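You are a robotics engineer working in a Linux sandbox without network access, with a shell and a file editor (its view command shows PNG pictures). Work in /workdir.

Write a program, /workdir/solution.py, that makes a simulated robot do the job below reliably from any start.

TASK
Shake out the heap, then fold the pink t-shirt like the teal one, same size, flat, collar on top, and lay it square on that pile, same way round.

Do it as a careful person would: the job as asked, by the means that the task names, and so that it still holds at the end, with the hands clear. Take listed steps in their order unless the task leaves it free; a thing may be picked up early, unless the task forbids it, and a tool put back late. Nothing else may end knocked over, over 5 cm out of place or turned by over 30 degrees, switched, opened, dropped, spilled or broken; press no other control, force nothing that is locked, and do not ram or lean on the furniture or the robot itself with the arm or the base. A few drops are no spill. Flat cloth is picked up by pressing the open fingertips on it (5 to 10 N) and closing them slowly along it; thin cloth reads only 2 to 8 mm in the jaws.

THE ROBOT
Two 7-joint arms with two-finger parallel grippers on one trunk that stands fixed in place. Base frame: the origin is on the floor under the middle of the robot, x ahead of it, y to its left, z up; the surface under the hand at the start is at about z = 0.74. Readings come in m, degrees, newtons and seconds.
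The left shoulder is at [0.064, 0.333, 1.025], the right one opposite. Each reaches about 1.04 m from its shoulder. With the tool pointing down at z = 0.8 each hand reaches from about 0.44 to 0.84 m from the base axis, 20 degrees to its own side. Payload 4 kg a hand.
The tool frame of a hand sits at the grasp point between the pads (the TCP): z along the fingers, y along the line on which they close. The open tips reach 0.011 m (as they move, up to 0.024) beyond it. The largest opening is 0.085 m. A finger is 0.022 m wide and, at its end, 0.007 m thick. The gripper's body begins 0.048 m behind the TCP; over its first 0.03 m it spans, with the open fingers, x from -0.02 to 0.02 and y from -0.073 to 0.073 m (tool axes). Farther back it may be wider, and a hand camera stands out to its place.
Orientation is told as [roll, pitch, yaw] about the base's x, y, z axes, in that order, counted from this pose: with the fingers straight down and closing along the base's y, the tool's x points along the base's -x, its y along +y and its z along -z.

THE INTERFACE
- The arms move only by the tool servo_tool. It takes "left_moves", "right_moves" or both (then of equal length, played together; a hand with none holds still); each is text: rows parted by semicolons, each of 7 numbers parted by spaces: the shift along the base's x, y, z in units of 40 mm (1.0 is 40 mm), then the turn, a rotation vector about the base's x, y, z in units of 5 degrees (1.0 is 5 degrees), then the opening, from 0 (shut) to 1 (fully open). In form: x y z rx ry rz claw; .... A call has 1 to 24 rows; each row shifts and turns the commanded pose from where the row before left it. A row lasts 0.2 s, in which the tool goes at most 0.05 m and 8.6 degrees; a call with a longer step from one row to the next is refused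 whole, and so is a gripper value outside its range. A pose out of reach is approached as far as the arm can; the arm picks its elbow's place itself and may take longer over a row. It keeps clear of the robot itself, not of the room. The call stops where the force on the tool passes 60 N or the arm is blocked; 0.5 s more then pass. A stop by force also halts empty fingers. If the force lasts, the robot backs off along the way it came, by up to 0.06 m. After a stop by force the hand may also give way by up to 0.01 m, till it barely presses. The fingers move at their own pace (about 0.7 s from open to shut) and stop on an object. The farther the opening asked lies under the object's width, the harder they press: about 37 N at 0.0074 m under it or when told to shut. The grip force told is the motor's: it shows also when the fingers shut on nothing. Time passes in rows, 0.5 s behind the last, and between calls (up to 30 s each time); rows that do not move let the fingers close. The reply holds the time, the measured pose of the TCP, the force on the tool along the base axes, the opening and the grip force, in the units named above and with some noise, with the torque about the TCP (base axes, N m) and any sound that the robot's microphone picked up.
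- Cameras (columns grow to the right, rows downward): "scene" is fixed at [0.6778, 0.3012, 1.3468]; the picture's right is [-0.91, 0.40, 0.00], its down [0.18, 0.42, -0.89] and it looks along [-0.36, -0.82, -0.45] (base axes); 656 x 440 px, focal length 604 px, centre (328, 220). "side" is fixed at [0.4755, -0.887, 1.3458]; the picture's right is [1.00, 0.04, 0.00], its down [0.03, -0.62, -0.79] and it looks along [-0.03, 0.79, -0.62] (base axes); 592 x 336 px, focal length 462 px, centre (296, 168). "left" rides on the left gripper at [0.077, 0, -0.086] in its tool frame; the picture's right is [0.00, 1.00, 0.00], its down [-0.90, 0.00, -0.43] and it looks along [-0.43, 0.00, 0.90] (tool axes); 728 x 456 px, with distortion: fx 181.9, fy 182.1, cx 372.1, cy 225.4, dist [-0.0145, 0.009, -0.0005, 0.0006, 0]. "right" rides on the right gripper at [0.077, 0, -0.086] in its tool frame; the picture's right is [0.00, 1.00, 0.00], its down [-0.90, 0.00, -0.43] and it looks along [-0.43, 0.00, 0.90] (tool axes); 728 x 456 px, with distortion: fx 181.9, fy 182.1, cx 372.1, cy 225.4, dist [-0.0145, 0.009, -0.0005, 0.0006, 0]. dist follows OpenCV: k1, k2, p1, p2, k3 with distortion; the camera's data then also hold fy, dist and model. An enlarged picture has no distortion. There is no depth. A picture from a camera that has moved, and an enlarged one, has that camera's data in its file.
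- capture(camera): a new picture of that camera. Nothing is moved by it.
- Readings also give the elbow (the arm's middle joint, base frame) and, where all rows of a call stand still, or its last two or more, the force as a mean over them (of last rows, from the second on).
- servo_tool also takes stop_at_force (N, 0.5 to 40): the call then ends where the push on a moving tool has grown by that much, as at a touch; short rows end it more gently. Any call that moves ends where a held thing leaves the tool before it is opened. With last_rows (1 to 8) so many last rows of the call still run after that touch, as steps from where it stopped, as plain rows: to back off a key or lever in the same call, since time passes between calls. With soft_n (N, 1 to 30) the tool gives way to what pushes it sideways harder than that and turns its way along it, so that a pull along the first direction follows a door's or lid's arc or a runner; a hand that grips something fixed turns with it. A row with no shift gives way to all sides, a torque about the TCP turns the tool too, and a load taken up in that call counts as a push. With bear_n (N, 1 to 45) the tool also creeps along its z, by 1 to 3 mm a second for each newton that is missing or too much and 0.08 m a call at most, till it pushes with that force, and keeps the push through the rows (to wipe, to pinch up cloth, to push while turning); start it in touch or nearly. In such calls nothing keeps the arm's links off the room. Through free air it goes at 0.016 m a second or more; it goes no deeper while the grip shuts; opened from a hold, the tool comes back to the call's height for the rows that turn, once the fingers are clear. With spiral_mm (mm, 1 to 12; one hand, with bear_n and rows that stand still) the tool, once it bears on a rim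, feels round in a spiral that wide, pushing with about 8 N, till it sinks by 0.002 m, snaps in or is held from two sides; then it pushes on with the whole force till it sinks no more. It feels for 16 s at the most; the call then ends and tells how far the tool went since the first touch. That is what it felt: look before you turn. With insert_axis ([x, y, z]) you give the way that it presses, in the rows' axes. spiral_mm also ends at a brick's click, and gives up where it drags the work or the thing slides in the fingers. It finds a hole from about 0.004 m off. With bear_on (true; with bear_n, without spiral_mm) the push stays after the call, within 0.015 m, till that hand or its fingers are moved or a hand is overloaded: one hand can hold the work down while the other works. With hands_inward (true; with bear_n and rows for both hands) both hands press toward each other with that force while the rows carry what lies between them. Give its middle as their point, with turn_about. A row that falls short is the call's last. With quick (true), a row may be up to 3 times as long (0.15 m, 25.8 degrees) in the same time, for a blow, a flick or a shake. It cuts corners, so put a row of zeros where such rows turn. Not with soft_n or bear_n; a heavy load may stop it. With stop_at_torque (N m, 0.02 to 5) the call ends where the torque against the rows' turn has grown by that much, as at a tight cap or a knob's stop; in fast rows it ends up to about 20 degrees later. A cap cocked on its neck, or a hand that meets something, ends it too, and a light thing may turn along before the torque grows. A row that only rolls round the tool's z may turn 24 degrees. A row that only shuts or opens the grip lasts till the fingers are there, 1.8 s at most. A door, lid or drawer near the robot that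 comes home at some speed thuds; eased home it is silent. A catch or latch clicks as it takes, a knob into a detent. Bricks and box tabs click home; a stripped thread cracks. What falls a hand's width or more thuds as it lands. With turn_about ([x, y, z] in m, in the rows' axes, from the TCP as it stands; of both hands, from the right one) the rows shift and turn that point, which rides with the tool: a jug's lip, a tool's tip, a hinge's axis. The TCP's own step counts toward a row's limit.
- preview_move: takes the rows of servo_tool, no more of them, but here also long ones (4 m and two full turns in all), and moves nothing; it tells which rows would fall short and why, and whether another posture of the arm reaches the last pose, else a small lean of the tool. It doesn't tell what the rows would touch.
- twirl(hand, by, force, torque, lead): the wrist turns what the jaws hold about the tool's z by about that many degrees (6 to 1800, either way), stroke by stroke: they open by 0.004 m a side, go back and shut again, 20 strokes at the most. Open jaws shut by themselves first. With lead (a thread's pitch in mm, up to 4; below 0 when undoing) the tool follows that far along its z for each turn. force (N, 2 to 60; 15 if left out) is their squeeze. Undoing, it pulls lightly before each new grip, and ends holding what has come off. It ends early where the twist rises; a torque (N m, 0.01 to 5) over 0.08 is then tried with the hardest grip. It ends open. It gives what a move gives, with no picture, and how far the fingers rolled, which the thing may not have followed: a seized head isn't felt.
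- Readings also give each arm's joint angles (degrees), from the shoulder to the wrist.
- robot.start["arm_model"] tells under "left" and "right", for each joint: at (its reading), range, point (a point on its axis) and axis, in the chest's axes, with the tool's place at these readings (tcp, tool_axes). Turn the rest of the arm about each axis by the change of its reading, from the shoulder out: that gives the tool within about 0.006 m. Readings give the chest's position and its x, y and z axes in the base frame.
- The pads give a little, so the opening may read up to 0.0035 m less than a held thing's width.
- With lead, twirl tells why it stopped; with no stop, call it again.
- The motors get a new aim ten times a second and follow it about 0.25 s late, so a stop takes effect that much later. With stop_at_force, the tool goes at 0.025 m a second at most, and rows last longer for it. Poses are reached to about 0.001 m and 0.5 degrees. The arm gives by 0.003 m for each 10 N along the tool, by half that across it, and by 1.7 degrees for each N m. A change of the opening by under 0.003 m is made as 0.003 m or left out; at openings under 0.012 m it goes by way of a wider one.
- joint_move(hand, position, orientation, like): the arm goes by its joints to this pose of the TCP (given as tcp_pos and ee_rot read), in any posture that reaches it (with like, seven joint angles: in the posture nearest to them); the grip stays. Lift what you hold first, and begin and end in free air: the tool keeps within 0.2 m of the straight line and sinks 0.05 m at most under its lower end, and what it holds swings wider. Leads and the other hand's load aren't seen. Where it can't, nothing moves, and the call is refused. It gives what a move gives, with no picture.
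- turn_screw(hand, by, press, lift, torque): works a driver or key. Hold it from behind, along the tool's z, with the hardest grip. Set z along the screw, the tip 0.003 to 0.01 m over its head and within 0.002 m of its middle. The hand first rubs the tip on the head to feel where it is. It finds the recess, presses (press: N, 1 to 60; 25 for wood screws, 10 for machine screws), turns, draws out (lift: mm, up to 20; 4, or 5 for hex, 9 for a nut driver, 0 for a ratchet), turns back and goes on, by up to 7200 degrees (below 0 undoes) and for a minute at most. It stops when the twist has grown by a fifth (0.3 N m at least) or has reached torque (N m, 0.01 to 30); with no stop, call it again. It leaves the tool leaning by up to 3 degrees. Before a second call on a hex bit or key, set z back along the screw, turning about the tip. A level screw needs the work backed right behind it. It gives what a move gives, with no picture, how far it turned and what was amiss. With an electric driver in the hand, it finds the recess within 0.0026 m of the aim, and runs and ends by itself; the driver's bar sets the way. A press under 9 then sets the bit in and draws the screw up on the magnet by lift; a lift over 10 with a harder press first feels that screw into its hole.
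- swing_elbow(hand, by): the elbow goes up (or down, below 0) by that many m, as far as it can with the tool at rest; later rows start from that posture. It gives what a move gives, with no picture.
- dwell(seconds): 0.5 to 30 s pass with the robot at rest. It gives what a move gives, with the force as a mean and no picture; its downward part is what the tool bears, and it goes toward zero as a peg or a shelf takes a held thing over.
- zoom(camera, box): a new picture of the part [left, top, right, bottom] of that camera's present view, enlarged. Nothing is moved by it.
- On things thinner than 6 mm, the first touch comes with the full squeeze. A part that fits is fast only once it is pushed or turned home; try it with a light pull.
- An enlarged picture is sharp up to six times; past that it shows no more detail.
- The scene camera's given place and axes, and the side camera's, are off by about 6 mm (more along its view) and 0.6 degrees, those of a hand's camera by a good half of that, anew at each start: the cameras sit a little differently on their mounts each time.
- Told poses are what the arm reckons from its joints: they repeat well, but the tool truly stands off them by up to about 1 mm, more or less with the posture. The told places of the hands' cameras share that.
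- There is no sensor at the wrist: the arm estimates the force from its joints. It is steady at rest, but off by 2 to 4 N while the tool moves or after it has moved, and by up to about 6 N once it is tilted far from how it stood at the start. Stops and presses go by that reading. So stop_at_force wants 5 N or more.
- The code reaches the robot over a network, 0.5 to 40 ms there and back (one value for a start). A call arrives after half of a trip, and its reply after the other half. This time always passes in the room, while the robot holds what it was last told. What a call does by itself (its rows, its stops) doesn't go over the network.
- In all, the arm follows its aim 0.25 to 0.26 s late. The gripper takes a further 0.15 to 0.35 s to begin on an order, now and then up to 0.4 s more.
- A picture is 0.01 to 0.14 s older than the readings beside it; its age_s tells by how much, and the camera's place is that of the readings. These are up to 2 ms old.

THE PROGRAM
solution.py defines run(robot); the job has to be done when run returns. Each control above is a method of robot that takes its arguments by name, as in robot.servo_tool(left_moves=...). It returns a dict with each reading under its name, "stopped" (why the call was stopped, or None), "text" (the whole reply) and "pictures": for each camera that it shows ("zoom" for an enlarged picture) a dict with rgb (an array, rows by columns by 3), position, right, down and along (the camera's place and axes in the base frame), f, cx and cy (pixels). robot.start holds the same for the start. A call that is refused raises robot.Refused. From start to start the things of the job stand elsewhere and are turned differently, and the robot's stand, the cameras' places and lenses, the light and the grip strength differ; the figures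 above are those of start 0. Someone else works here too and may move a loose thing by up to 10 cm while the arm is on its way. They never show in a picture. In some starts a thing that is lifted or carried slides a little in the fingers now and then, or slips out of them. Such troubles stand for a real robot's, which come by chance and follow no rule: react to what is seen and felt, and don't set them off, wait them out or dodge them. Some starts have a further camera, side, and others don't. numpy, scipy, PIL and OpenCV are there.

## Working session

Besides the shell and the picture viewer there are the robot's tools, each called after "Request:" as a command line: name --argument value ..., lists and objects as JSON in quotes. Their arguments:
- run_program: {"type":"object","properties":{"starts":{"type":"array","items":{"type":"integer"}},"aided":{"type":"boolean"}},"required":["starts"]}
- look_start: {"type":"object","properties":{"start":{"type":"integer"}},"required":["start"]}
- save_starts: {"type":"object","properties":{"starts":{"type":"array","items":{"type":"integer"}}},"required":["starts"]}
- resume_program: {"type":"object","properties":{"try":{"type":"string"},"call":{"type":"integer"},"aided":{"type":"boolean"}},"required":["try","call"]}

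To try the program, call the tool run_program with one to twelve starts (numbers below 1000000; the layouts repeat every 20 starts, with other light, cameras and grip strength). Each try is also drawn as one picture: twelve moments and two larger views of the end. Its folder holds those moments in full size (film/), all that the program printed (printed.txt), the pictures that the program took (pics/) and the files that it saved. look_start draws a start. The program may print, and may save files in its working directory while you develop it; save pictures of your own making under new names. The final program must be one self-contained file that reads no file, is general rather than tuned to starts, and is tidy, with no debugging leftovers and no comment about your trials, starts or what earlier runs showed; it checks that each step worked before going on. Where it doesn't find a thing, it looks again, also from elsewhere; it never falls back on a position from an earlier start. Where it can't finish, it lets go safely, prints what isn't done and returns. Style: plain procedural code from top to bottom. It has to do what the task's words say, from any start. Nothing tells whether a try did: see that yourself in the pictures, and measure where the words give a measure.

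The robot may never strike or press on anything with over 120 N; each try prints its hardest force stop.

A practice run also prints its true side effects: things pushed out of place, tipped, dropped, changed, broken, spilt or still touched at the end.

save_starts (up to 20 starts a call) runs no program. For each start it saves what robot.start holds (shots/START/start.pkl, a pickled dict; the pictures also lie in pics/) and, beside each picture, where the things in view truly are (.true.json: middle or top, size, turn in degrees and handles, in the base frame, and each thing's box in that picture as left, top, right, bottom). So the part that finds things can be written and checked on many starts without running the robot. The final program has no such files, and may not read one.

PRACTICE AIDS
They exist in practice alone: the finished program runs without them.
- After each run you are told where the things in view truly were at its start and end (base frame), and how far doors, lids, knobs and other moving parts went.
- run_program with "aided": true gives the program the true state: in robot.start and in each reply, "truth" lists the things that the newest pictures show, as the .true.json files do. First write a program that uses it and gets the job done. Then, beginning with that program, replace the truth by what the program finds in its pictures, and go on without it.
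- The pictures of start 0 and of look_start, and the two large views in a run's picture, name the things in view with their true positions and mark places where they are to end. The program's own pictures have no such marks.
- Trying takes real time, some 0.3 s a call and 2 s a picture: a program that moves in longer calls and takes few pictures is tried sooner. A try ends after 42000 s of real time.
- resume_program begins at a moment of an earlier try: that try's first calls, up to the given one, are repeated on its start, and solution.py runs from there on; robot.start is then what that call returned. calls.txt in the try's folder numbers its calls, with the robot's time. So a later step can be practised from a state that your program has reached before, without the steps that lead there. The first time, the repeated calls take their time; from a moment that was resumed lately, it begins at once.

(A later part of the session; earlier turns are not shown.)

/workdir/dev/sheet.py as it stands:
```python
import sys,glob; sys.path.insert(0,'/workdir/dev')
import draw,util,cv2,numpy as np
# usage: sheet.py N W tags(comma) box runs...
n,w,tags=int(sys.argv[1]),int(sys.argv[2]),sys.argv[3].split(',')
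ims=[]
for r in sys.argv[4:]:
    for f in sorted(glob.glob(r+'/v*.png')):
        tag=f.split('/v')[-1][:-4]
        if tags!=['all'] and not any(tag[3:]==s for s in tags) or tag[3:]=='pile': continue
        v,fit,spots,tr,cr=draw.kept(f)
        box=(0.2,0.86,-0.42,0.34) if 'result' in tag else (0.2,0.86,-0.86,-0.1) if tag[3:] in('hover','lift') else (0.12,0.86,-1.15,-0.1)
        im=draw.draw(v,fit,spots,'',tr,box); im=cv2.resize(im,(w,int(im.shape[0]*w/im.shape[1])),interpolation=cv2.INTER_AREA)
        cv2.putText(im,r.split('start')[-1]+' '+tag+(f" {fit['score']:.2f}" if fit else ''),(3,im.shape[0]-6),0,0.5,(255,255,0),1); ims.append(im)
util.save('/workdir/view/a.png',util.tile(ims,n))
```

View /workdir/view/a.png

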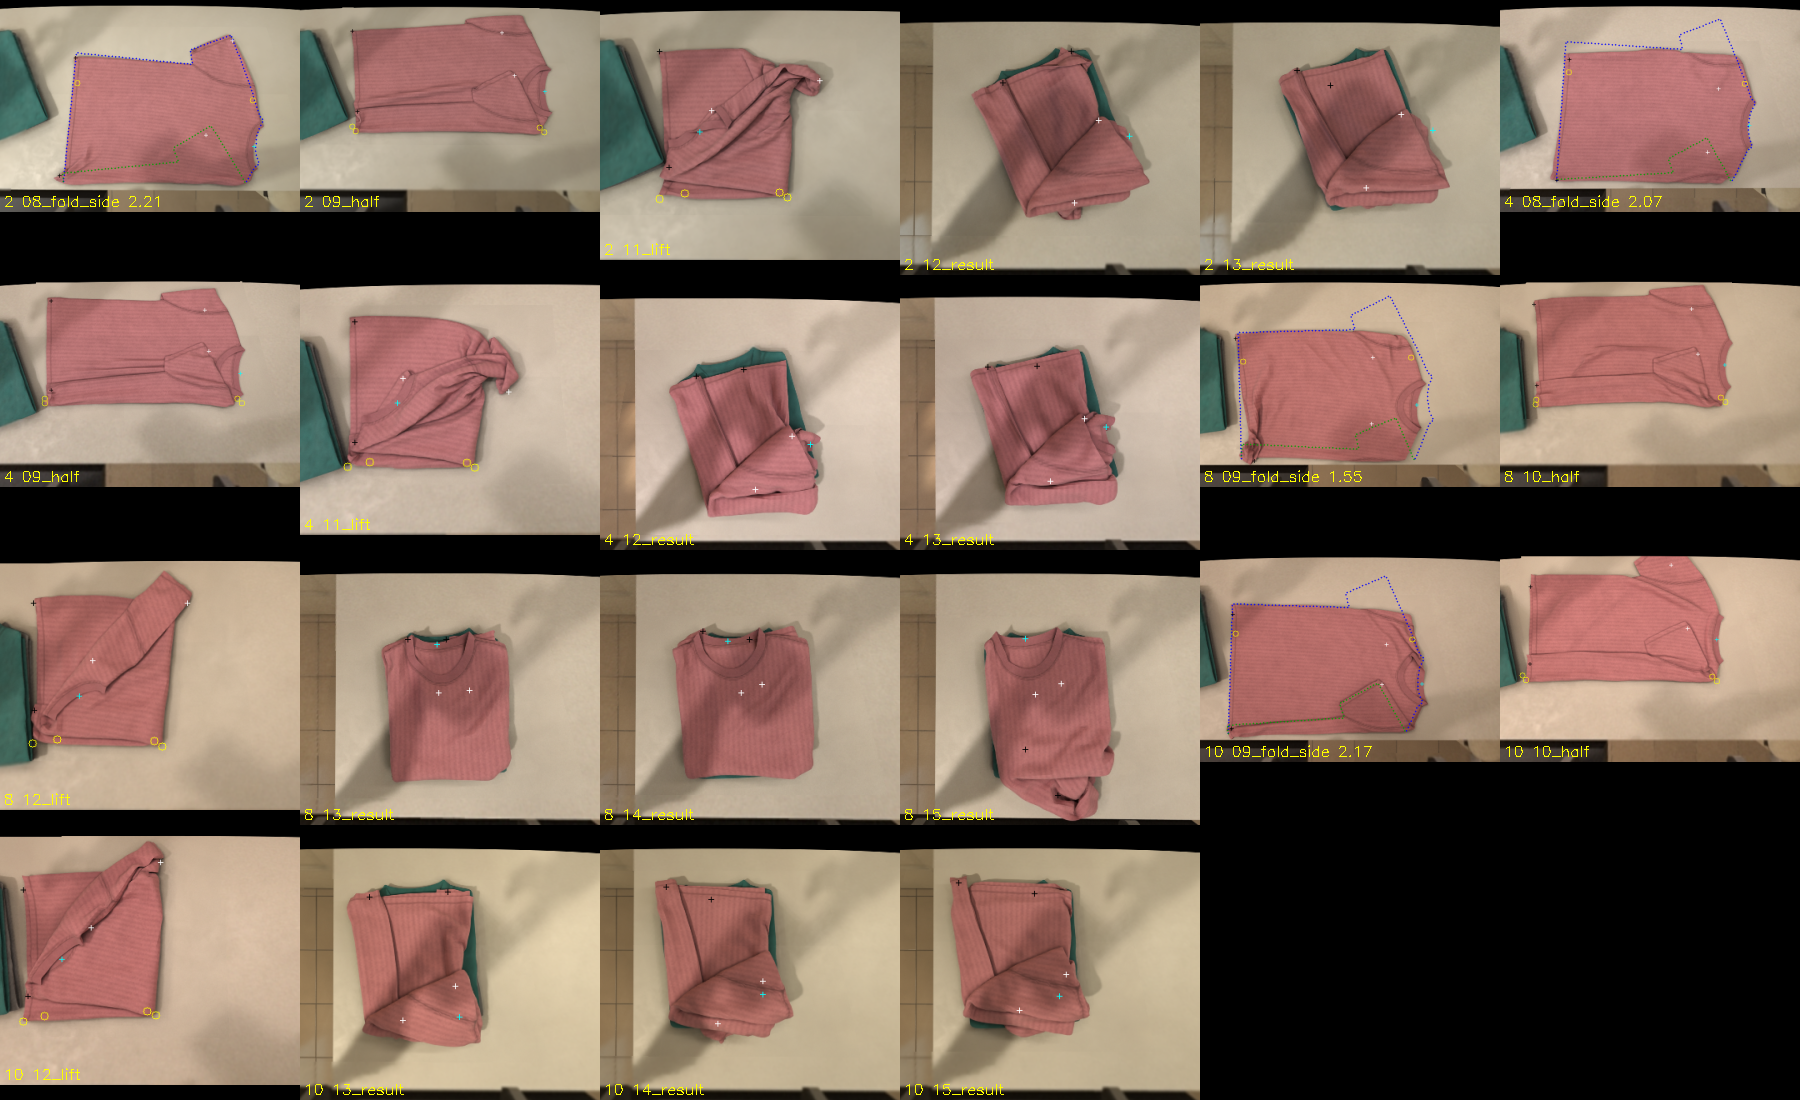

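```bash
cd /workdir; grep -n "def " runs/009_start0/solution.py | sed -n '60,100p'; sed -n '/^def fold_in_half/,/^def inspect/p' runs/009_start0/solution.py; tail -30 runs/009_start0/log.txt | cut -c1-260
```

```text
532:def just_inside(seen, spot, inset):
538:def free_hold(seen, fit, point, inward):
550:def side_holds(seen, fit):
570:def open_side(fit):
574:def lies_flat(seen, fit):
585:def neckline(seen, nape, axis):
594:def best_tip(seen, avoid):
609:def tip_hold(mask, tip):
615:def heading_along(hand, spot, direction):
623:def aloft(hand, spot, height, tilt=None):
627:def hang_up(height):
639:def lay_bundle(length):
648:def stretch(span, longest):
661:def abreast(x, y, span, height, heading, tilt):
666:def together(*pairs):
670:def spread_by_ends(length):
702:def lay_by_side(holds_, x, exact):
723:def shake_out():
773:def put_down():
790:def fold_side(seen, fit):
805:def near_edge(seen, guess):
822:def fold_in_half(crease, collar_left):
842:def hold_edge(centre, direction, span, height, leans, tilts):
848:def high_pose():
853:def lift_package(crease, collar_left, overlap):
882:def lay_on_pile(span, side, trim):
891:    def hold(out, height, leans, tilts):
910:def inspect(side):
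925:def lift_again(seen, grips, side):
939:def prepare(robot):
956:def run(robot):
def fold_in_half(crease, collar_left):
    """Carry the right end of the folded edge over to its left end."""
    seen = look_at_shirt()
    (left, right), inward = near_edge(seen, crease)
    along = unit(left - right)
    shoulder = top_edge(now["pile"]["width"] / 2).real
    overlap = variant(0.015, 0.028, by=2)
    start = right + 0.016 * along + 0.016 * inward
    end = left + (-overlap if collar_left else overlap) * along - 0.016 * along + 0.016 * inward
    keep("half", seen, None, [left, right, start, end]); log("  edge", left, right, abs(left - right), shoulder)  #D
    pinch({"right": (start, degrees(inward) - 10, 0)}, 0.45)
    snap("right", "end held")  #D
    arc = [way(xyz(start + (end - start) * share + out * inward, now["table"] + height))
           for share, out, height in ((0.05, 0.02, 0.11), (0.25, 0.08, 0.20), (0.5, 0.15, 0.22), (0.7, 0.15, 0.19), (0.88, 0.08, 0.11), (1, 0, 0.025))]
    move({"right": arc}, 0.06, tag="carry")
    check_hold(["right"])
    let_go({"right": along}, 0.45)
    return (left, inward), overlap


def hold_edge(centre, direction, span, height, leans, tilts):
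    """Waypoints for both hands on a level edge, the left one ahead in that direction."""
    return [way(xyz(centre + k * span / 2 * direction, height), degrees(direction), tilt, lean)
            for k, tilt, lean in zip((1, -1), tilts, leans)]


def high_pose():
    """Leans and tilts of the hands high over the pile, where the left one must stay under the shelf."""
    return (-45, 20), (np.interp(now["pile"]["middle"].real, [0.46, 0.58], [20, 58]), 16)


def lift_package(crease, collar_left, overlap):
    """Lift the half-folded shirt by both ends of its folded edge. Returns the span and the shirt's length."""
    seen = look_at_shirt(0.008)
    find_pile()
    (left, right), inward = near_edge(seen, crease)
    along = unit(left - right)
    shoulder = crease[0] + (0 if collar_left else overlap) * along
    spots = {"left": shoulder - (overlap + 0.02) * along, "right": right + 0.02 * along}
    spots = {h: s + inward * (0.012 - beside(s, (left, inward))) for h, s in spots.items()}
    keep("lift", seen, None, [left, right, *spots.values()])  #D
    heading = degrees(along)
    pinch({"left": (spots["left"], heading - 12, 0), "right": (spots["right"], heading, 0)}, variant(0.5, 0.65, by=4))
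    snap("left", "edge held"); snap("right", "edge held")  #D
    span = abs(spots["left"] - spots["right"]) + 0.003
    pile, table = now["pile"], now["table"]
    length = abs(shoulder - right) + COLLAR.real - top_edge(pile["width"] / 2).real
    log("  package", length, span, "collar left", collar_left)  #D
    centre = np.mean(list(spots.values()))
    high = table + SLEEVE.imag + pile["width"] / 2 + 0.07
    move(together(hold_edge(centre + 0.05 * inward, along, span, table + 0.15, (0, 0), (-10, 0)),
                  hold_edge(centre + 0.08 * inward, along, span, high, (-30, -30), (-35, 0)),
                  hold_edge(centre + 0.02 * inward, along, span, high - 0.03, (-30, -30), (-35, 0)),
                  hold_edge(centre + 0.09 * inward, along, span, high, (-30, -30), (-35, 0))), 0.1, tag="lift")
    snaps("lifted")  #D
    move(together(hold_edge((centre + pile["middle"]) / 2 + 0.04, unit(along + pile["axis"]), span, high, (-50, -10), (20, 22))), 0.08, tag="turn")
    check_hold(HANDS)
    return span, 0.02 + span / 2 - length / 2


def lay_on_pile(span, side, trim):
    """Lay the hanging shirt on the pile in a zigzag: first its loose side, then the front over that."""
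    pile, top = now["pile"], now["top"]
    axis, width = pile["axis"], pile["width"]
    across, middle = side * 1j * axis, pile["middle"] + axis * trim["along"]
    loose = SLEEVE.imag - width / 2
    spare = variant(0.0, 0.03) if now.get("lays", 0) < 2 else variant(0.03, 0.0)
    now["lays"] = now.get("lays", 0) + 1; log("  lay", trim, "spare", spare)  #D

    def hold(out, height, leans, tilts):
        return hold_edge(middle + across * out, axis, span, top + height, leans, tilts)

    fold = trim["loose"] - width / 2
    final = (-25, -12) if side > 0 else (-5, 22)
    move(together(hold(fold + loose, width + loose + 0.005, *high_pose()),
                  hold(fold + loose, width + loose, *high_pose())), 0.06, tag="over pile")
    snaps("over pile")  #D
    move(together(hold(fold - spare, width - spare + 0.005, (-30, 15), (30, 0)),
                  hold(fold - spare, width - spare, (-30, 15), (30, 0))), tag="flap")
    snaps("flap")  #D
    move(together(hold(trim["held"] + width / 2 - 0.012, 0.028, final, (0, -3))), tag="panel")
    snaps("panel")  #D
    check_hold(HANDS)
    grips = [complex(*here(h)[:2]) for h in HANDS]
    let_go({h: across for h in HANDS}, 0.45)
    return grips


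def inspect(side):
[down 2r] real 23 sim 289.6 (+0.9)  
     r:[0.4116, -0.8573, 0.7656] F[-2.5, 0.2, 5.8] w0.0389 g1.5 q[-72, 66, -40, 60, 40, 66, 25] [-10.   0.   0.]
[shut 8r] real 82 sim 292.3 (+2.7)  
     r:[0.4132, -0.8558, 0.7671] F[-1.6, 1.4, 3.7] w0.0 g30.0 q[-72, 66, -40, 60, 40, 66, 25] [-10.   0.   0.]
Traceback (most recent call last):
  File "solution.py", line 961, in run
    crease, overlap = fold_in_half(crease, collar_left)
                      ~~~~~~~~~~~~^^^^^^^^^^^^^^^^^^^^^
  File "solution.py", line 832, in fold_in_half
    pinch({"right": (start, degrees(inward) - 10, 0)}, 0.45)
    ~~~~~^^^^^^^^^^^^^^^^^^^^^^^^^^^^^^^^^^^^^^^^^^^^^^^^^^^
  File "solution.py", line 235, in pinch
    check_hold(targets)
    ~~~~~~~~~~^^^^^^^^^
  File "solution.py", line 211, in check_hold
    raise Trouble("the cloth is not in the fingers")
<run_path>.Trouble: the cloth is not in the fingers

[empty 2r] real 23 sim 293.7 (+1.4)  
     r:[0.4118, -0.8555, 0.8137] F[-1.2, 0.3, -1.3] w0.0675 g0.0 q[-72, 62, -41, 58, 38, 71, 26] [-10.   0.   0.]
[clear 2r] real 2 sim 294.6 (+0.9)  
     r:[0.4114, -0.8557, 0.9642] F[-0.7, 1.4, -1.9] w0.0675 g0.2 q[-70, 55, -44, 44, 35, 90, 31] [-10.   0.   0.]
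[lookout] real 2 sim 295.4 (+0.8)  
     l:[0.4379, -0.0, 1.1894] F[-0.7, -0.6, -0.2] w0.0848 g0.1 q[30, 28, -30, 46, 18, 105, -51] [0. 5. 0.]
[lookout] real 6 sim 297.3 (+1.9)  
     r:[0.4182, -0.6199, 1.24] F[-0.7, -0.5, 0.3] w0.0675 g0.1 q[-63, 27, -52, 42, 22, 113, 25] [0. 5. 0.]
[ 1r] real 3 sim 298.5 (+1.2)  
     r:[0.4181, -0.6197, 1.24] F[-0.7, 0.2, 0.7] w0.0851 g0.1 q[-63, 27, -52, 42, 22, 113, 25] [0. 5. 0.]
   pic 179_right.png plan
  kept 10_end area 0.246 {'name': 'pink t-shirt', 'centre': [0.566, -0.56, 0.745], 'corners': [[0.404, -0.199, 0.75], [0.397, -0.864, 0.744], [0.825, -0.749, 0.749], [0.747, -0.21, 0.749]], 'top_z': 0.769, 'own_corners': [[0.489, -0.198, 0.751], [0.747, -0.21,
```

```bash
cd /workdir; cat dev/mock.py; cat dev/kin.py | head -80
```

```text
"""Offline stand-in: arm kinematics, a crude one-layer cloth and a splat renderer."""
import sys,os,pickle,numpy as np,cv2,importlib.util,time
from scipy.spatial.transform import Rotation as Rot
from scipy.spatial import cKDTree
from scipy.ndimage import map_coordinates, distance_transform_edt
sys.path.insert(0,'/workdir/dev')
import kin,json,glob
import main as M
S=0.022
class Cloth:
    def __init__(s,pile):
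        s.pile=pile
        v,u=np.meshgrid(np.arange(0,0.70,S),np.arange(-17,18)*S,indexing='ij'); z=v+1j*u
        s.inside=M.at(M.WHOLE,z+M.SHEET)>-0.012; s.idx=np.cumsum(s.inside).reshape(z.shape)-1
        s.near=distance_transform_edt(~s.inside,return_indices=True)[1]; s.z=z
        s.uv=z[s.inside]; n=len(s.uv); s.sets=[]
        for (a,b),k in (((1,0),1),((0,1),1),((1,1),.15),((1,-1),.15),((2,0),.02),((0,2),.02)):
            I,J=np.nonzero(s.inside); ok=(I+a<z.shape[0])&(J+b<z.shape[1])&(J+b>=0); I,J=I[ok],J[ok]; ok=s.inside[I+a,J+b]; I,J=I[ok],J[ok]
            for par in (0,1):
                m=((I//a if a else J//b)%2)==par
                s.sets.append((s.idx[I[m],J[m]],s.idx[I[m]+a,J[m]+b],S*np.hypot(a,b),k))
        s.x=np.zeros((n,3)); s.v=np.zeros((n,3)); s.stamp=np.zeros(n); s.t=0; s.held={}
        v,u=np.meshgrid(np.arange(0,0.68,0.0014),np.arange(-.37,.37,0.0014),indexing='ij'); d=v+1j*u; dep=M.at(M.WHOLE,d+M.SHEET); s.d=d[dep>0]; dep=dep[dep>0]
        sh=1+0.035*np.cos(2*np.pi*s.d.imag/0.0127); sh*=1-0.15*np.exp(-((s.d.real-0.015)/0.0015)**2); sh*=1-0.3*(dep<0.002)
        s.shade=[sh*(1-0.2*np.exp(-((0.657-k+8*s.d.imag**2*(k>.05)-s.d.real)/0.002)**2)*(abs(s.d.imag)<0.09)) for k in (0.075,0.022)]
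    def floor(s,x):
        l=(x[:,0]+1j*x[:,1]-s.pile[0])/s.pile[1]
        return 0.742+0.039*np.clip(np.minimum(.186-abs(l.real),.143-abs(l.imag))/0.01+0.5,0,1)
    def step(s,dt,pins):
        s.t+=dt; s.v[:,2]-=9.8*dt; s.v*=1-2.5*dt; p=s.x+s.v*dt; w=np.ones(len(p))
        for i,q in pins: p[i]=q; w[i]=0
        fl=s.floor(s.x); lam=np.zeros(len(p)); ft=np.zeros((len(p),2))
        for it in range(3):
            for a,b,L,k in s.sets:
                d=p[b]-p[a]; l=np.sqrt((d*d).sum(1))+1e-9; c=(l-L)/l*k*np.where(l<L,0.3,1)/(w[a]+w[b]+1e-9); d*=c[:,None]
                p[a]+=d*w[a,None]; p[b]-=d*w[b,None]
            pen=np.maximum(fl-p[:,2],0)*w; p[:,2]+=np.minimum(pen,0.003); lam+=np.minimum(pen,9.8*dt*dt*3)
            want=ft+(s.x-p)[:,:2]; l=np.linalg.norm(want,axis=1)+1e-12; new=want*np.minimum(1,0.7*lam/l)[:,None]; p[:,:2]+=(new-ft)*w[:,None]; ft=new
        s.v=(p-s.x)/dt; s.x=p; s.stamp=np.where(p[:,2]>fl+0.012,s.t,s.stamp)
    def dense(s):
        G=s.x[s.idx[tuple(s.near)]]; ij=[s.d.real/S,s.d.imag/S+17]
        du=np.gradient(G,axis=0),np.gradient(G,axis=1); N=np.cross(*du); N/=np.linalg.norm(N,axis=2,keepdims=True)+1e-9
        f=lambda A:map_coordinates(A,ij,order=1,mode='nearest')
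        return np.stack([f(G[...,k]) for k in range(3)],1),np.stack([f(N[...,k]) for k in range(3)],1),f(s.stamp[s.idx[tuple(s.near)]])
def segdist(a,b,c,d):
    t=np.linspace(0,1,12)[:,None]; return np.linalg.norm((a+t*(b-a))[:,None]-(c+t*(d-c)),axis=2).min()
class Mock:
    class Refused(Exception): pass
    def __init__(s,k,mode):
        s.start=pickle.load(open(f'/workdir/shots/{k}/start.pkl','rb')); s.st=dict(s.start)
        for f in glob.glob(f'/workdir/shots/{k}/pics/*.true.json'):
            t=json.load(open(f)); t=t['things'] if isinstance(t,dict) else t
            for x in t:
                if 'teal' in x['name']: pile=(complex(*x['centre'][:2]),np.exp(1j*np.radians(x['yaw']+90)))
        print('pile',pile); s.c=c=Cloth(pile); rng=np.random.default_rng(k)
        if mode=='heap': z=0.56-0.43j+(c.uv-.34)*np.exp(6j*rng.random())*.3; c.x=np.c_[z.real,z.imag,0.78+0.03*np.sin(c.uv.real*30)*np.cos(c.uv.imag*25)]
        else:
            ax=1j if 'L' in mode else -1j; z=0.44-0.60j+(c.uv-.34)*ax; over=z.real<0.25; z=np.where(over,0.5-z.real+1j*z.imag,z); c.x=np.c_[z.real,z.imag,np.full(len(z),.742)]; c.stamp=-1.*over
        for _ in range(150): c.step(0.005,[])
        s.p={h:np.array(s.start[h+'_tcp_pos']) for h in('left','right')}; s.R={h:Rot.identity() for h in s.p}; s.q={h:np.array(s.start[h+'_joint angles']) for h in s.p}; s.g={h:1 for h in s.p}; s.t=0; s.n=0; s.film=[]; s.F=0; s.awake=0
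    def rep(s,stopped=None):
        r={'stopped':stopped,'text':'','time':s.t,'truth':[],'pictures':{}}; F={h:np.zeros(3) for h in s.p}
        if len(s.c.held)==2:
            a,b=[s.c.uv[s.c.held[h][0]] for h in s.p]; d=s.p['left']-s.p['right']; d=s.tip('left')-s.tip('right'); e=max(0,np.linalg.norm(d)-abs(a.mean()-b.mean()))*120; F['right']=d/np.linalg.norm(d)*e; F['left']=-F['right']
        for h in s.p:
            r.update({h+'_tcp_pos':s.p[h].round(4),h+'_ee_rot':s.R[h].as_euler('xyz',degrees=True).round(2).tolist(),h+'_ft_force':F[h].round(1),h+'_grip_width':.005 if h in s.c.held else s.g[h]*.085,h+'_gripper_force':0,h+'_joint angles':s.q[h].tolist()})
        return r
    def tip(s,h): return s.p[h]+s.R[h].apply([0,0,-0.02])
    def solve(s,h):
        R=s.R[h].as_matrix()@kin.R0; q=s.q[h].astype(float).copy(); rg=np.array(s.st['arm_model'][h]['range'])
        for _ in range(60):
            t,r,P,A=kin.fk(h,q,s.st); e=np.r_[s.p[h]-t,0.3*Rot.from_matrix(R@r.T).as_rotvec()]
            if np.linalg.norm(e)<3e-4: break
            J=np.r_[np.cross(A,t-P).T,0.3*A.T]; dq=np.degrees(J.T@np.linalg.solve(J@J.T+1e-3*np.eye(6),e)); q=np.clip(q+dq*min(1,5/abs(dq).max()),rg[:,0]+2,rg[:,1]-2)
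        dq=abs(q-s.q[h]).max(); s.q[h]=q
        if np.linalg.norm(e)>2e-3 or (np.minimum(q-rg[:,0],rg[:,1]-q)<2.5).any(): s.warn(f'IK {h} {np.linalg.norm(e):.3f} {s.p[h].round(2)} {q.round()}')
        if q[1]<3: s.warn(f'UPR {h} {s.p[h].round(2)} {q.round()}')
        return dq
    def warn(s,m):
        if m[:7] not in s.warned: print(f'  t={s.t:.0f}',m); M_log('   WARN',m)
        s.warned.add(m[:7])
    def links(s,h):
        t,r,P,A=kin.fk(h,s.q[h],s.st); cam=t+r@[.077,0,-.086]
        return [(P[1],P[3],.055),(P[3],P[5],.05),(P[5],t-r[:,2]*.09,.045),(t-r[:,2]*.07-r[:,1]*.04,t-r[:,2]*.07+r[:,1]*.04,.025),(cam,cam,.02),(t-r[:,2]*.05,t,.02)]
    def joint_move(s,hand,position,orientation,like=None):
        s.warned=set(); s.p[hand]=np.array(position); s.R[hand]=Rot.from_euler('xyz',orientation,degrees=True)
        if like: s.q[hand]=np.array(like)
        s.solve(hand); s.t+=2; return s.rep()
    def sim(s,T,old):
        c=s.c
        if not c.held and s.awake<=0: return
        s.awake=0.6 if c.held else s.awake-T; n=int(T/0.004)
        for k in range(n):
            f=(k+1)/n; c.step(0.004,[(i,(1-f)*(old[h][0]+old[h][1].apply(o))+f*(s.p[h]+s.R[h].apply(o))) for h,(i,o) in c.held.items()])
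    def servo_tool(s,left_moves=None,right_moves=None,quick=False,stop_at_force=None,**kw):
        s.warned=set(); Ms={h:np.array([[float(v) for v in r.split()] for r in m.split(';')]) for h,m in(('left',left_moves),('right',right_moves)) if m}; c=s.c
        for i in range(len(next(iter(Ms.values())))):
            dq=0; old={h:(s.p[h],s.R[h]) for h in s.p}
            for h,m in Ms.items():
                assert len(m)<=24 and np.linalg.norm(m[i,:3])*.04<=(.15 if quick else .05) and np.linalg.norm(m[i,3:6])*5<=(25.8 if quick else 8.6) and 0<=m[i,6]<=1
                if m[i,6]==0 and s.g[h]>0:
                    tp=s.tip(h); l=s.R[h].inv().apply(c.x-tp); k=np.nonzero((abs(l[:,0])<0.016)&(abs(l[:,1])<s.g[h]*.0425)&(abs(l[:,2])<0.05))[0]
                    if len(k): c.held[h]=(k,l[k]*[1,.3,.3]+[0,0,-.02]-l[k].mean(0)*[0,0,.3])
                elif m[i,6]>0: c.held.pop(h,None)
                s.p[h]=s.p[h]+m[i,:3]*.04; s.R[h]=Rot.from_rotvec(m[i,3:6]*5,degrees=True)*s.R[h]; s.g[h]=m[i,6]; dq=max(dq,s.solve(h))
                if stop_at_force and stop_at_force<20 and s.p[h][2]-0.024<c.floor(s.p[h][None])[0]-0.001: return s.rep('force')
            L={h:s.links(h) for h in s.p}; gap,ia,ib=min((segdist(a[0],a[1],b[0],b[1])-a[2]-b[2],ia,ib) for ia,a in enumerate(L['left']) for ib,b in enumerate(L['right']))
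            if gap<0.035: s.warn(f'GAP {gap:.3f} {ia}{ib} {s.p["left"].round(2)} {s.p["right"].round(2)}')
            for h in Ms:
                for a,b,r in L[h]:
                    for q in (a,b,(a+b)/2):
                        if q[0]+r>0.655 and q[2]+r>1.41: s.warn(f'SHELF {h} {q.round(2)}')
                        if q[0]>0.19 and r!=.02 and q[2]-r<c.floor(q[None])[0]: s.warn(f'LOW {h} {q.round(3)}')
            T=max(.2,dq/60); s.t+=T; s.sim(T,old)
            if c.held and i%4==3: s.shot()
        s.t+=.5; s.sim(.5,{h:(s.p[h],s.R[h]) for h in s.p})
        if s.awake>0: s.shot()
        return s.rep()
    def shot(s):
        if s.n<int(os.environ.get('FROM',0)): return
        e=np.array([1.15,0.15,1.45]); a=np.array([.5,-.35,.9])-e; a/=np.linalg.norm(a); r=np.cross(a,[0,0,1]); r/=np.linalg.norm(r)
        im=s.render(dict(position=e,along=a,right=r,down=np.cross(a,r),f=200,cx=130,cy=100),(200,260),True); cv2.putText(im,f'{s.t:.0f}',(2,12),0,.4,(0,0,0)); s.film.append(im)
    def render(s,c,shape,arms=False):
        k=min(1,330/c['f']); c=dict(c); c.update({n:c[n]*k for n in('f','fy','cx','cy') if n in c}); H,W=int(shape[0]*k),int(shape[1]*k)
        im=np.full((H,W,3),170,np.uint8); m,ax=s.c.pile; rim=M.dots(list(m+ax*np.array([.145+.143j,.165+.09j,.18+.077j,.162,.18-.077j,.165-.09j,.145-.143j,-.18-.143j,-.18+.143j,.145+.143j])))[0]
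        uv=M.project(c,np.c_[rim.real,rim.imag,np.full(len(rim),.763)]); uv=uv[(uv!=-9).all(1)]
        if len(uv)>2: cv2.fillPoly(im,[np.round(np.clip(uv,-3e3,3e3)*16).astype(np.int32)],(50,110,115),shift=4)
        P,N,st=s.c.dense(); uv=np.round(M.project(c,P)).astype(int); front=((c['position']-P)*N).sum(1)>0
        col=(np.where(front,*s.c.shade)*(0.6+0.4*abs(N[:,2])))[:,None]*np.where((front|(not arms))[:,None],[190,100,105],[120,100,190])
        o=np.argsort(np.round(P[:,2]/0.01)*1e3+st); o=o[((uv[o]>=0)&(uv[o]<[W,H])).all(1)]; im[uv[o,1],uv[o,0]]=col[o]
        if arms:
            for h in s.p:
                for a,b,r in s.links(h): cv2.line(im,*[tuple(int(v) for v in M.project(c,q)) for q in(a,b)],(30,30,30),1)
        return cv2.resize(im,shape[::-1]) if k<1 else im
    def dwell(s,seconds): s.t+=seconds+.5; s.sim(.5,{h:(s.p[h],s.R[h]) for h in s.p}); return s.rep()
    def cam(s,camera):
        c=dict(s.start['pictures'][camera])
        if camera in s.p:
            R=s.R[camera].as_matrix()@kin.R0
            c.update(position=s.p[camera]+R@[.077,0,-.086],right=R@[0,1,0],down=R@[-.9027,0,-.4303],along=R@[-.4303,0,.9027])
        return c
    def out(s,c,name):
        c['rgb']=s.render(c,c['rgb'].shape[:2]); s.n+=1; cv2.imwrite(f'pics/{s.n:03d}_{name}.png',c['rgb'][...,::-1]); r=s.rep(); r['pictures']={name:c}; return r
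    def capture(s,camera): return s.out(s.cam(camera),camera)
    def zoom(s,camera,box):
        c=s.cam(camera); k=min(728/(box[2]-box[0]),456/(box[3]-box[1])); c.pop('fy',None); c['dist']=None
        c.update(f=c['f']*k,cx=(c['cx']-box[0])*k,cy=(c['cy']-box[1])*k,rgb=np.zeros((int((box[3]-box[1])*k),int((box[2]-box[0])*k),3))); return s.out(c,'zoom')
M_log=M.log
if __name__=='__main__':
    k=int(sys.argv[1]); mode=sys.argv[2]; d=f'/tmp/mock/{mode}_start{k}'; os.system(f'rm -rf {d}; mkdir -p {d}/pics'); os.chdir(d)
    r=Mock(k,mode)
    if mode!='heap':
        first=[1]; of=M.open_further
        def further(crease,avoid):
            if first: crease=(0.25-0.3j,1+0j); first.pop()
            return of(crease,avoid)
        M.open_further=further
    LIM=float(os.environ.get('LIM',400))
    def late(x):
        if r.t>LIM: raise TimeoutError('late')
    M.late=late
    if os.environ.get('FORCE'):
        M.edge_to_collar=lambda *a:0.143
        jd=M.judge; cnt=[0]
        def judge(seen):
            f,b=jd(seen); cnt[0]+=1
            return (["it is not square on the pile"] if cnt[0]==1 else ["it is creased"]),b
        M.judge=judge
    if os.environ.get('SLIP'):
        ch=M.check_hold; n=[0]
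        def check(hands):
            n[0]+=1
            if str(n[0]) in os.environ['SLIP'].split(','): r.c.held.pop(hands[0],None); M.now.update(r.rep()); M.log('SLIP')
            ch(hands)
        M.check_hold=check
    calls=[]
    for name in ('servo_tool','joint_move'):
        def wrap(f,name):
            def g(**kw):
                out=f(**kw); calls.append((name,kw,{h:(r.p[h].copy(),r.R[h]) for h in r.p})); return out
            return g
        setattr(r,name,wrap(getattr(r,name),name))
    t=time.time(); M.run(r); pickle.dump(calls,open('calls.pkl','wb')); print('T',r.t,'real',time.time()-t)
    import util; f=r.film[-int(os.environ.get('LAST',48)):]; util.save(f'{d}/film.png',util.tile(f,8))
import numpy as np, pickle
from scipy.spatial.transform import Rotation as Rot
R0=np.diag([-1.,1.,-1.])
ST=pickle.load(open('/workdir/shots/0/start.pkl','rb'))
def E(e): return Rot.from_euler('xyz',e,degrees=True).as_matrix()@R0
def rod(a,t):
    K=np.array([[0,-a[2],a[1]],[a[2],0,-a[0]],[-a[1],a[0],0]])
    return np.eye(3)+np.sin(t)*K+(1-np.cos(t))*K@K
def fk(h,q,st=ST):
    m=st['arm_model'][h]; R=np.eye(3); t=np.array(st['chest position'],float); P=[];A=[]
    for i in range(7):
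        a=np.array(m['axis'][i]);a/=np.linalg.norm(a);p=np.array(m['point'][i])
        P.append(R@p+t);A.append(R@a)
        r=rod(a,np.radians(q[i]-m['at'][i]))
        t=t+R@(p-r@p);R=R@r
    return R@np.array(m['tcp'])+t, R@np.array(m['tool_axes']).T, np.array(P), np.array(A)
def ik(h,p,R,q0,st=ST,n=100):
    q=np.array(q0,float); rg=np.array(st['arm_model'][h]['range'])
    for _ in range(n):
        t,r,P,A=fk(h,q,st)
        e=np.r_[p-t,0.3*Rot.from_matrix(R@r.T).as_rotvec()]
        if np.linalg.norm(e)<2e-4 and _>3: break
        J=np.r_[np.cross(A,t-P).T,0.3*A.T]
        dq=np.degrees(J.T@np.linalg.solve(J@J.T+1e-3*np.eye(6),e))
        if _<3:
            z=np.zeros(7); z[2]=-0.1*q[2]; dq+=z-np.linalg.pinv(J)@J@z
        dq*=min(1,15/np.abs(dq).max())
        q=np.clip(q+dq,rg[:,0]+3,rg[:,1]-3)
    return q,np.linalg.norm(e)
if __name__=='__main__':
    np.set_printoptions(precision=3,suppress=True)
    print(fk('right',[13.6, -18.8, 27.1, 82.4, -11.4, 46.7, -160.0])[:3])
    print(fk('left',[154.2, -90.7, 24.2, 104.1, 70.9, 92.6, 175.5])[:3])
    print(E([-0.6, -60.2, -84.6]))
    for e,p in [([0,60,90],[0.45,0.1,1.15]),([0,90,90],[0.45,0.1,1.15]),([0,90,120],[0.35,0.1,1.2]),([0,70,110],[0.35,0.1,1.3])]:
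        q,err=ik('left',np.array(p),E(e),[51.9, 24.1, 4.5, 76.2, -1.9, 79.7, 0]); print(e,p,q,err,fk('left',q)[2][[3,5]])
```

```bash
cd /workdir; grep -h "kept .*fold_side\|kept .*result" runs/010_start1[2-7]/log.txt | cut -c1-700; echo; grep -ho "'lies_open': [^,}]*" runs/010_*/log.txt | sort | uniq -c; cat runs/010_start16/printed.txt; cat shots/0/pics/000_scene.true.json | head -60
```

```text
  kept 06_fold_side area 0.291 {'name': 'pink t-shirt', 'centre': [0.442, -0.569, 0.744], 'corners': [[0.22, -0.196, 0.746], [0.24, -0.83, 0.754], [0.647, -0.828, 0.749], [0.68, -0.241, 0.742]], 'top_z': 0.769, 'own_corners': [[0.666, -0.241, 0.745], [0.22, -0.196, 0.746], [0.343, -0.723, 0.741], [0.565, -0.722, 0.741]], 'lies_open': 0.83, 'neck': [0.417, -0.877, 0.742]}
  kept 09_fold_side area 0.282 {'name': 'pink t-shirt', 'centre': [0.42, -0.555, 0.744], 'corners': [[0.222, -0.188, 0.742], [0.22, -0.828, 0.759], [0.645, -0.805, 0.749], [0.655, -0.203, 0.744]], 'top_z': 0.766, 'own_corners': [[0.655, -0.203, 0.744], [0.249, -0.197, 0.765], [0.373, -0.729, 0.748], [0.555, -0.734, 0.748]], 'lies_open': 0.81, 'neck': [0.391, -0.86, 0.742]}
  kept 14_result area 0.09 {'name': 'pink t-shirt', 'centre': [0.345, -0.017, 0.799], 'corners': [[0.264, 0.121, 0.797], [0.258, -0.155, 0.816], [0.548, -0.123, 0.785], [0.57, 0.137, 0.783]], 'top_z': 0.847, 'own_corners': [[0.576, 0.047, 0.787], [0.55, -0.044, 0.781], [0.307, 0.094, 0.78], [0.354, -0.112, 0.799]], 'lies_open': 0.25, 'neck': [0.281, -0.057, 0.79]}
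  kept 08_fold_side area 0.292 {'name': 'pink t-shirt', 'centre': [0.456, -0.69, 0.746], 'corners': [[0.235, -0.326, 0.742], [0.28, -0.908, 0.751], [0.668, -0.934, 0.753], [0.679, -0.357, 0.742]], 'top_z': 0.766, 'own_corners': [[0.679, -0.357, 0.742], [0.255, -0.342, 0.743], [0.334, -0.812, 0.754], [0.577, -0.836, 0.741]], 'lies_open': 0.8, 'neck': [0.451, -0.991, 0.742]}
  kept 13_result area 0.101 {'name': 'pink t-shirt', 'centre': [0.462, -0.103, 0.793], 'corners': [[0.344, 0.023, 0.751], [0.387, -0.248, 0.77], [0.698, -0.194, 0.781], [0.669, 0.077, 0.781]], 'top_z': 0.843, 'own_corners': [[0.682, -0.009, 0.789], [0.697, -0.074, 0.785], [0.373, -0.018, 0.741], [0.494, -0.157, 0.799]], 'lies_open': 0.29, 'neck': [0.394, -0.137, 0.754]}
  kept 08_fold_side area 0.291 {'name': 'pink t-shirt', 'centre': [0.437, -0.642, 0.744], 'corners': [[0.242, -0.915, 0.753], [0.652, -0.893, 0.759], [0.684, -0.301, 0.755], [0.25, -0.261, 0.756]], 'top_z': 0.766, 'own_corners': [[0.683, -0.301, 0.742], [0.267, -0.262, 0.75], [0.395, -0.802, 0.753], [0.586, -0.853, 0.741]], 'lies_open': 0.82, 'neck': [0.387, -0.946, 0.742]}
  kept 13_result area 0.086 {'name': 'pink t-shirt', 'centre': [0.444, -0.096, 0.8], 'corners': [[0.322, 0.006, 0.794], [0.365, -0.217, 0.799], [0.667, -0.139, 0.782], [0.614, 0.118, 0.784]], 'top_z': 0.852, 'own_corners': [[0.645, 0.023, 0.788], [0.645, -0.028, 0.788], [0.358, -0.046, 0.763], [0.422, -0.189, 0.786]], 'lies_open': 0.25, 'neck': [0.478, -0.166, 0.781]}
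  kept 07_fold_side area 0.291 {'name': 'pink t-shirt', 'centre': [0.441, -0.55, 0.745], 'corners': [[0.211, -0.188, 0.751], [0.252, -0.824, 0.75], [0.657, -0.781, 0.754], [0.667, -0.201, 0.742]], 'top_z': 0.772, 'own_corners': [[0.655, -0.202, 0.745], [0.234, -0.188, 0.742], [0.384, -0.712, 0.741], [0.603, -0.678, 0.741]], 'lies_open': 0.81, 'neck': [0.423, -0.855, 0.742]}
  kept 07_fold_side area 0.28 {'name': 'pink t-shirt', 'centre': [0.438, -0.568, 0.744], 'corners': [[0.235, -0.198, 0.751], [0.235, -0.836, 0.75], [0.646, -0.823, 0.748], [0.669, -0.215, 0.751]], 'top_z': 0.767, 'own_corners': [[0.647, -0.212, 0.742], [0.257, -0.2, 0.751], [0.369, -0.728, 0.76], [0.551, -0.755, 0.741]], 'lies_open': 0.82, 'neck': [0.406, -0.871, 0.742]}
  kept 12_result area 0.097 {'name': 'pink t-shirt', 'centre': [0.484, 0.032, 0.801], 'corners': [[0.401, 0.182, 0.787], [0.37, -0.062, 0.816], [0.681, -0.097, 0.794], [0.702, 0.19, 0.787]], 'top_z': 0.869, 'own_corners': [[0.712, 0.113, 0.781], [0.693, -0.005, 0.781], [0.428, 0.098, 0.782], [0.494, -0.07, 0.808]], 'lies_open': 0.27, 'neck': [0.477, -0.076, 0.781]}

      1 'lies_open': 0.05
      3 'lies_open': 0.06
     15 'lies_open': 0.07
     18 'lies_open': 0.08
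     34 'lies_open': 0.09
     25 'lies_open': 0.1
      9 'lies_open': 0.11
     15 'lies_open': 0.12
    102 'lies_open': 0.13
      7 'lies_open': 0.14
      3 'lies_open': 0.15
      1 'lies_open': 0.16
     10 'lies_open': 0.17
     15 'lies_open': 0.18
      2 'lies_open': 0.19
      4 'lies_open': 0.2
      4 'lies_open': 0.22
      5 'lies_open': 0.24
     37 'lies_open': 0.25
      2 'lies_open': 0.26
      8 'lies_open': 0.27
      9 'lies_open': 0.28
     13 'lies_open': 0.29
     10 'lies_open': 0.3
      2 'lies_open': 0.32
      2 'lies_open': 0.34
      2 'lies_open': 0.35
     10 'lies_open': 0.36
     18 'lies_open': 0.37
     18 'lies_open': 0.38
     17 'lies_open': 0.39
      2 'lies_open': 0.4
      4 'lies_open': 0.41
      2 'lies_open': 0.42
      2 'lies_open': 0.43
      2 'lies_open': 0.45
      2 'lies_open': 0.47
      2 'lies_open': 0.49
      2 'lies_open': 0.51
      4 'lies_open': 0.56
      2 'lies_open': 0.58
      2 'lies_open': 0.59
      2 'lies_open': 0.6
      8 'lies_open': 0.61
      4 'lies_open': 0.62
      2 'lies_open': 0.63
     12 'lies_open': 0.64
      2 'lies_open': 0.66
      2 'lies_open': 0.67
      2 'lies_open': 0.68
     13 'lies_open': 0.71
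      3 'lies_open': 0.72
      8 'lies_open': 0.73
     15 'lies_open': 0.74
     11 'lies_open': 0.75
      2 'lies_open': 0.76
      2 'lies_open': 0.8
     12 'lies_open': 0.81
      8 'lies_open': 0.82
      6 'lies_open': 0.83
      4 'lies_open': 0.85
      2 'lies_open': 0.86
Looking again, because it found no way there; nothing moved
 1204, in run
    crease, avoid, pair = open_further(crease, avoid)
                          ~~~~~~~~~~~~^^^^^^^^^^^^^^^
  File "solution.py", line 936, in open_further
    late(7500)  #D
    ~~~~^^^^^^
  File "solution.py", line 51, in late
    if time.time() - now["t0"] > limit: raise TimeoutError("late")  #D
                                        ^^^^^^^^^^^^^^^^^^^^^^^^^^
TimeoutError: late

Not done: the shirt is not folded
{"time_s": 0.0, "things": [{"name": "pink t-shirt", "centre": [0.567, -0.441, 0.783], "corners": [[0.454, -0.373, 0.762], [0.599, -0.562, 0.822], [0.71, -0.485, 0.748], [0.573, -0.301, 0.746]], "top_z": 0.881, "own_corners": [[0.682, -0.456, 0.742], [0.623, -0.431, 0.741], [0.58, -0.311, 0.751], [0.625, -0.389, 0.741]], "lies_open": 0.13, "neck": [0.498, -0.409, 0.763], "box": [91, 269, 282, 423]}, {"name": "folded teal t-shirt", "centre": [0.568, -0.032, 0.769], "size": [0.286, 0.372, 0.02], "yaw": -89.0, "tilt": 0, "foot_top_z": [0.76, 0.779], "box": [363, 435, 386, 440]}, {"name": "folded grey t-shirt", "centre": [0.585, -0.027, 0.749], "size": [0.286, 0.372, 0.02], "yaw": -92.0, "tilt": 0, "foot_top_z": [0.736, 0.762]}]}
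```

```bash
cd /workdir; python3 dev/sheet.py 6 300 fold_side,half,lift,result runs/010_start12 runs/010_start13 runs/010_start14 runs/010_start15 runs/010_start16 runs/010_start17 runs/010_start18 runs/010_start19 runs/010_start20 runs/010_start22 runs/010_start23
```

```text
(no output)
```

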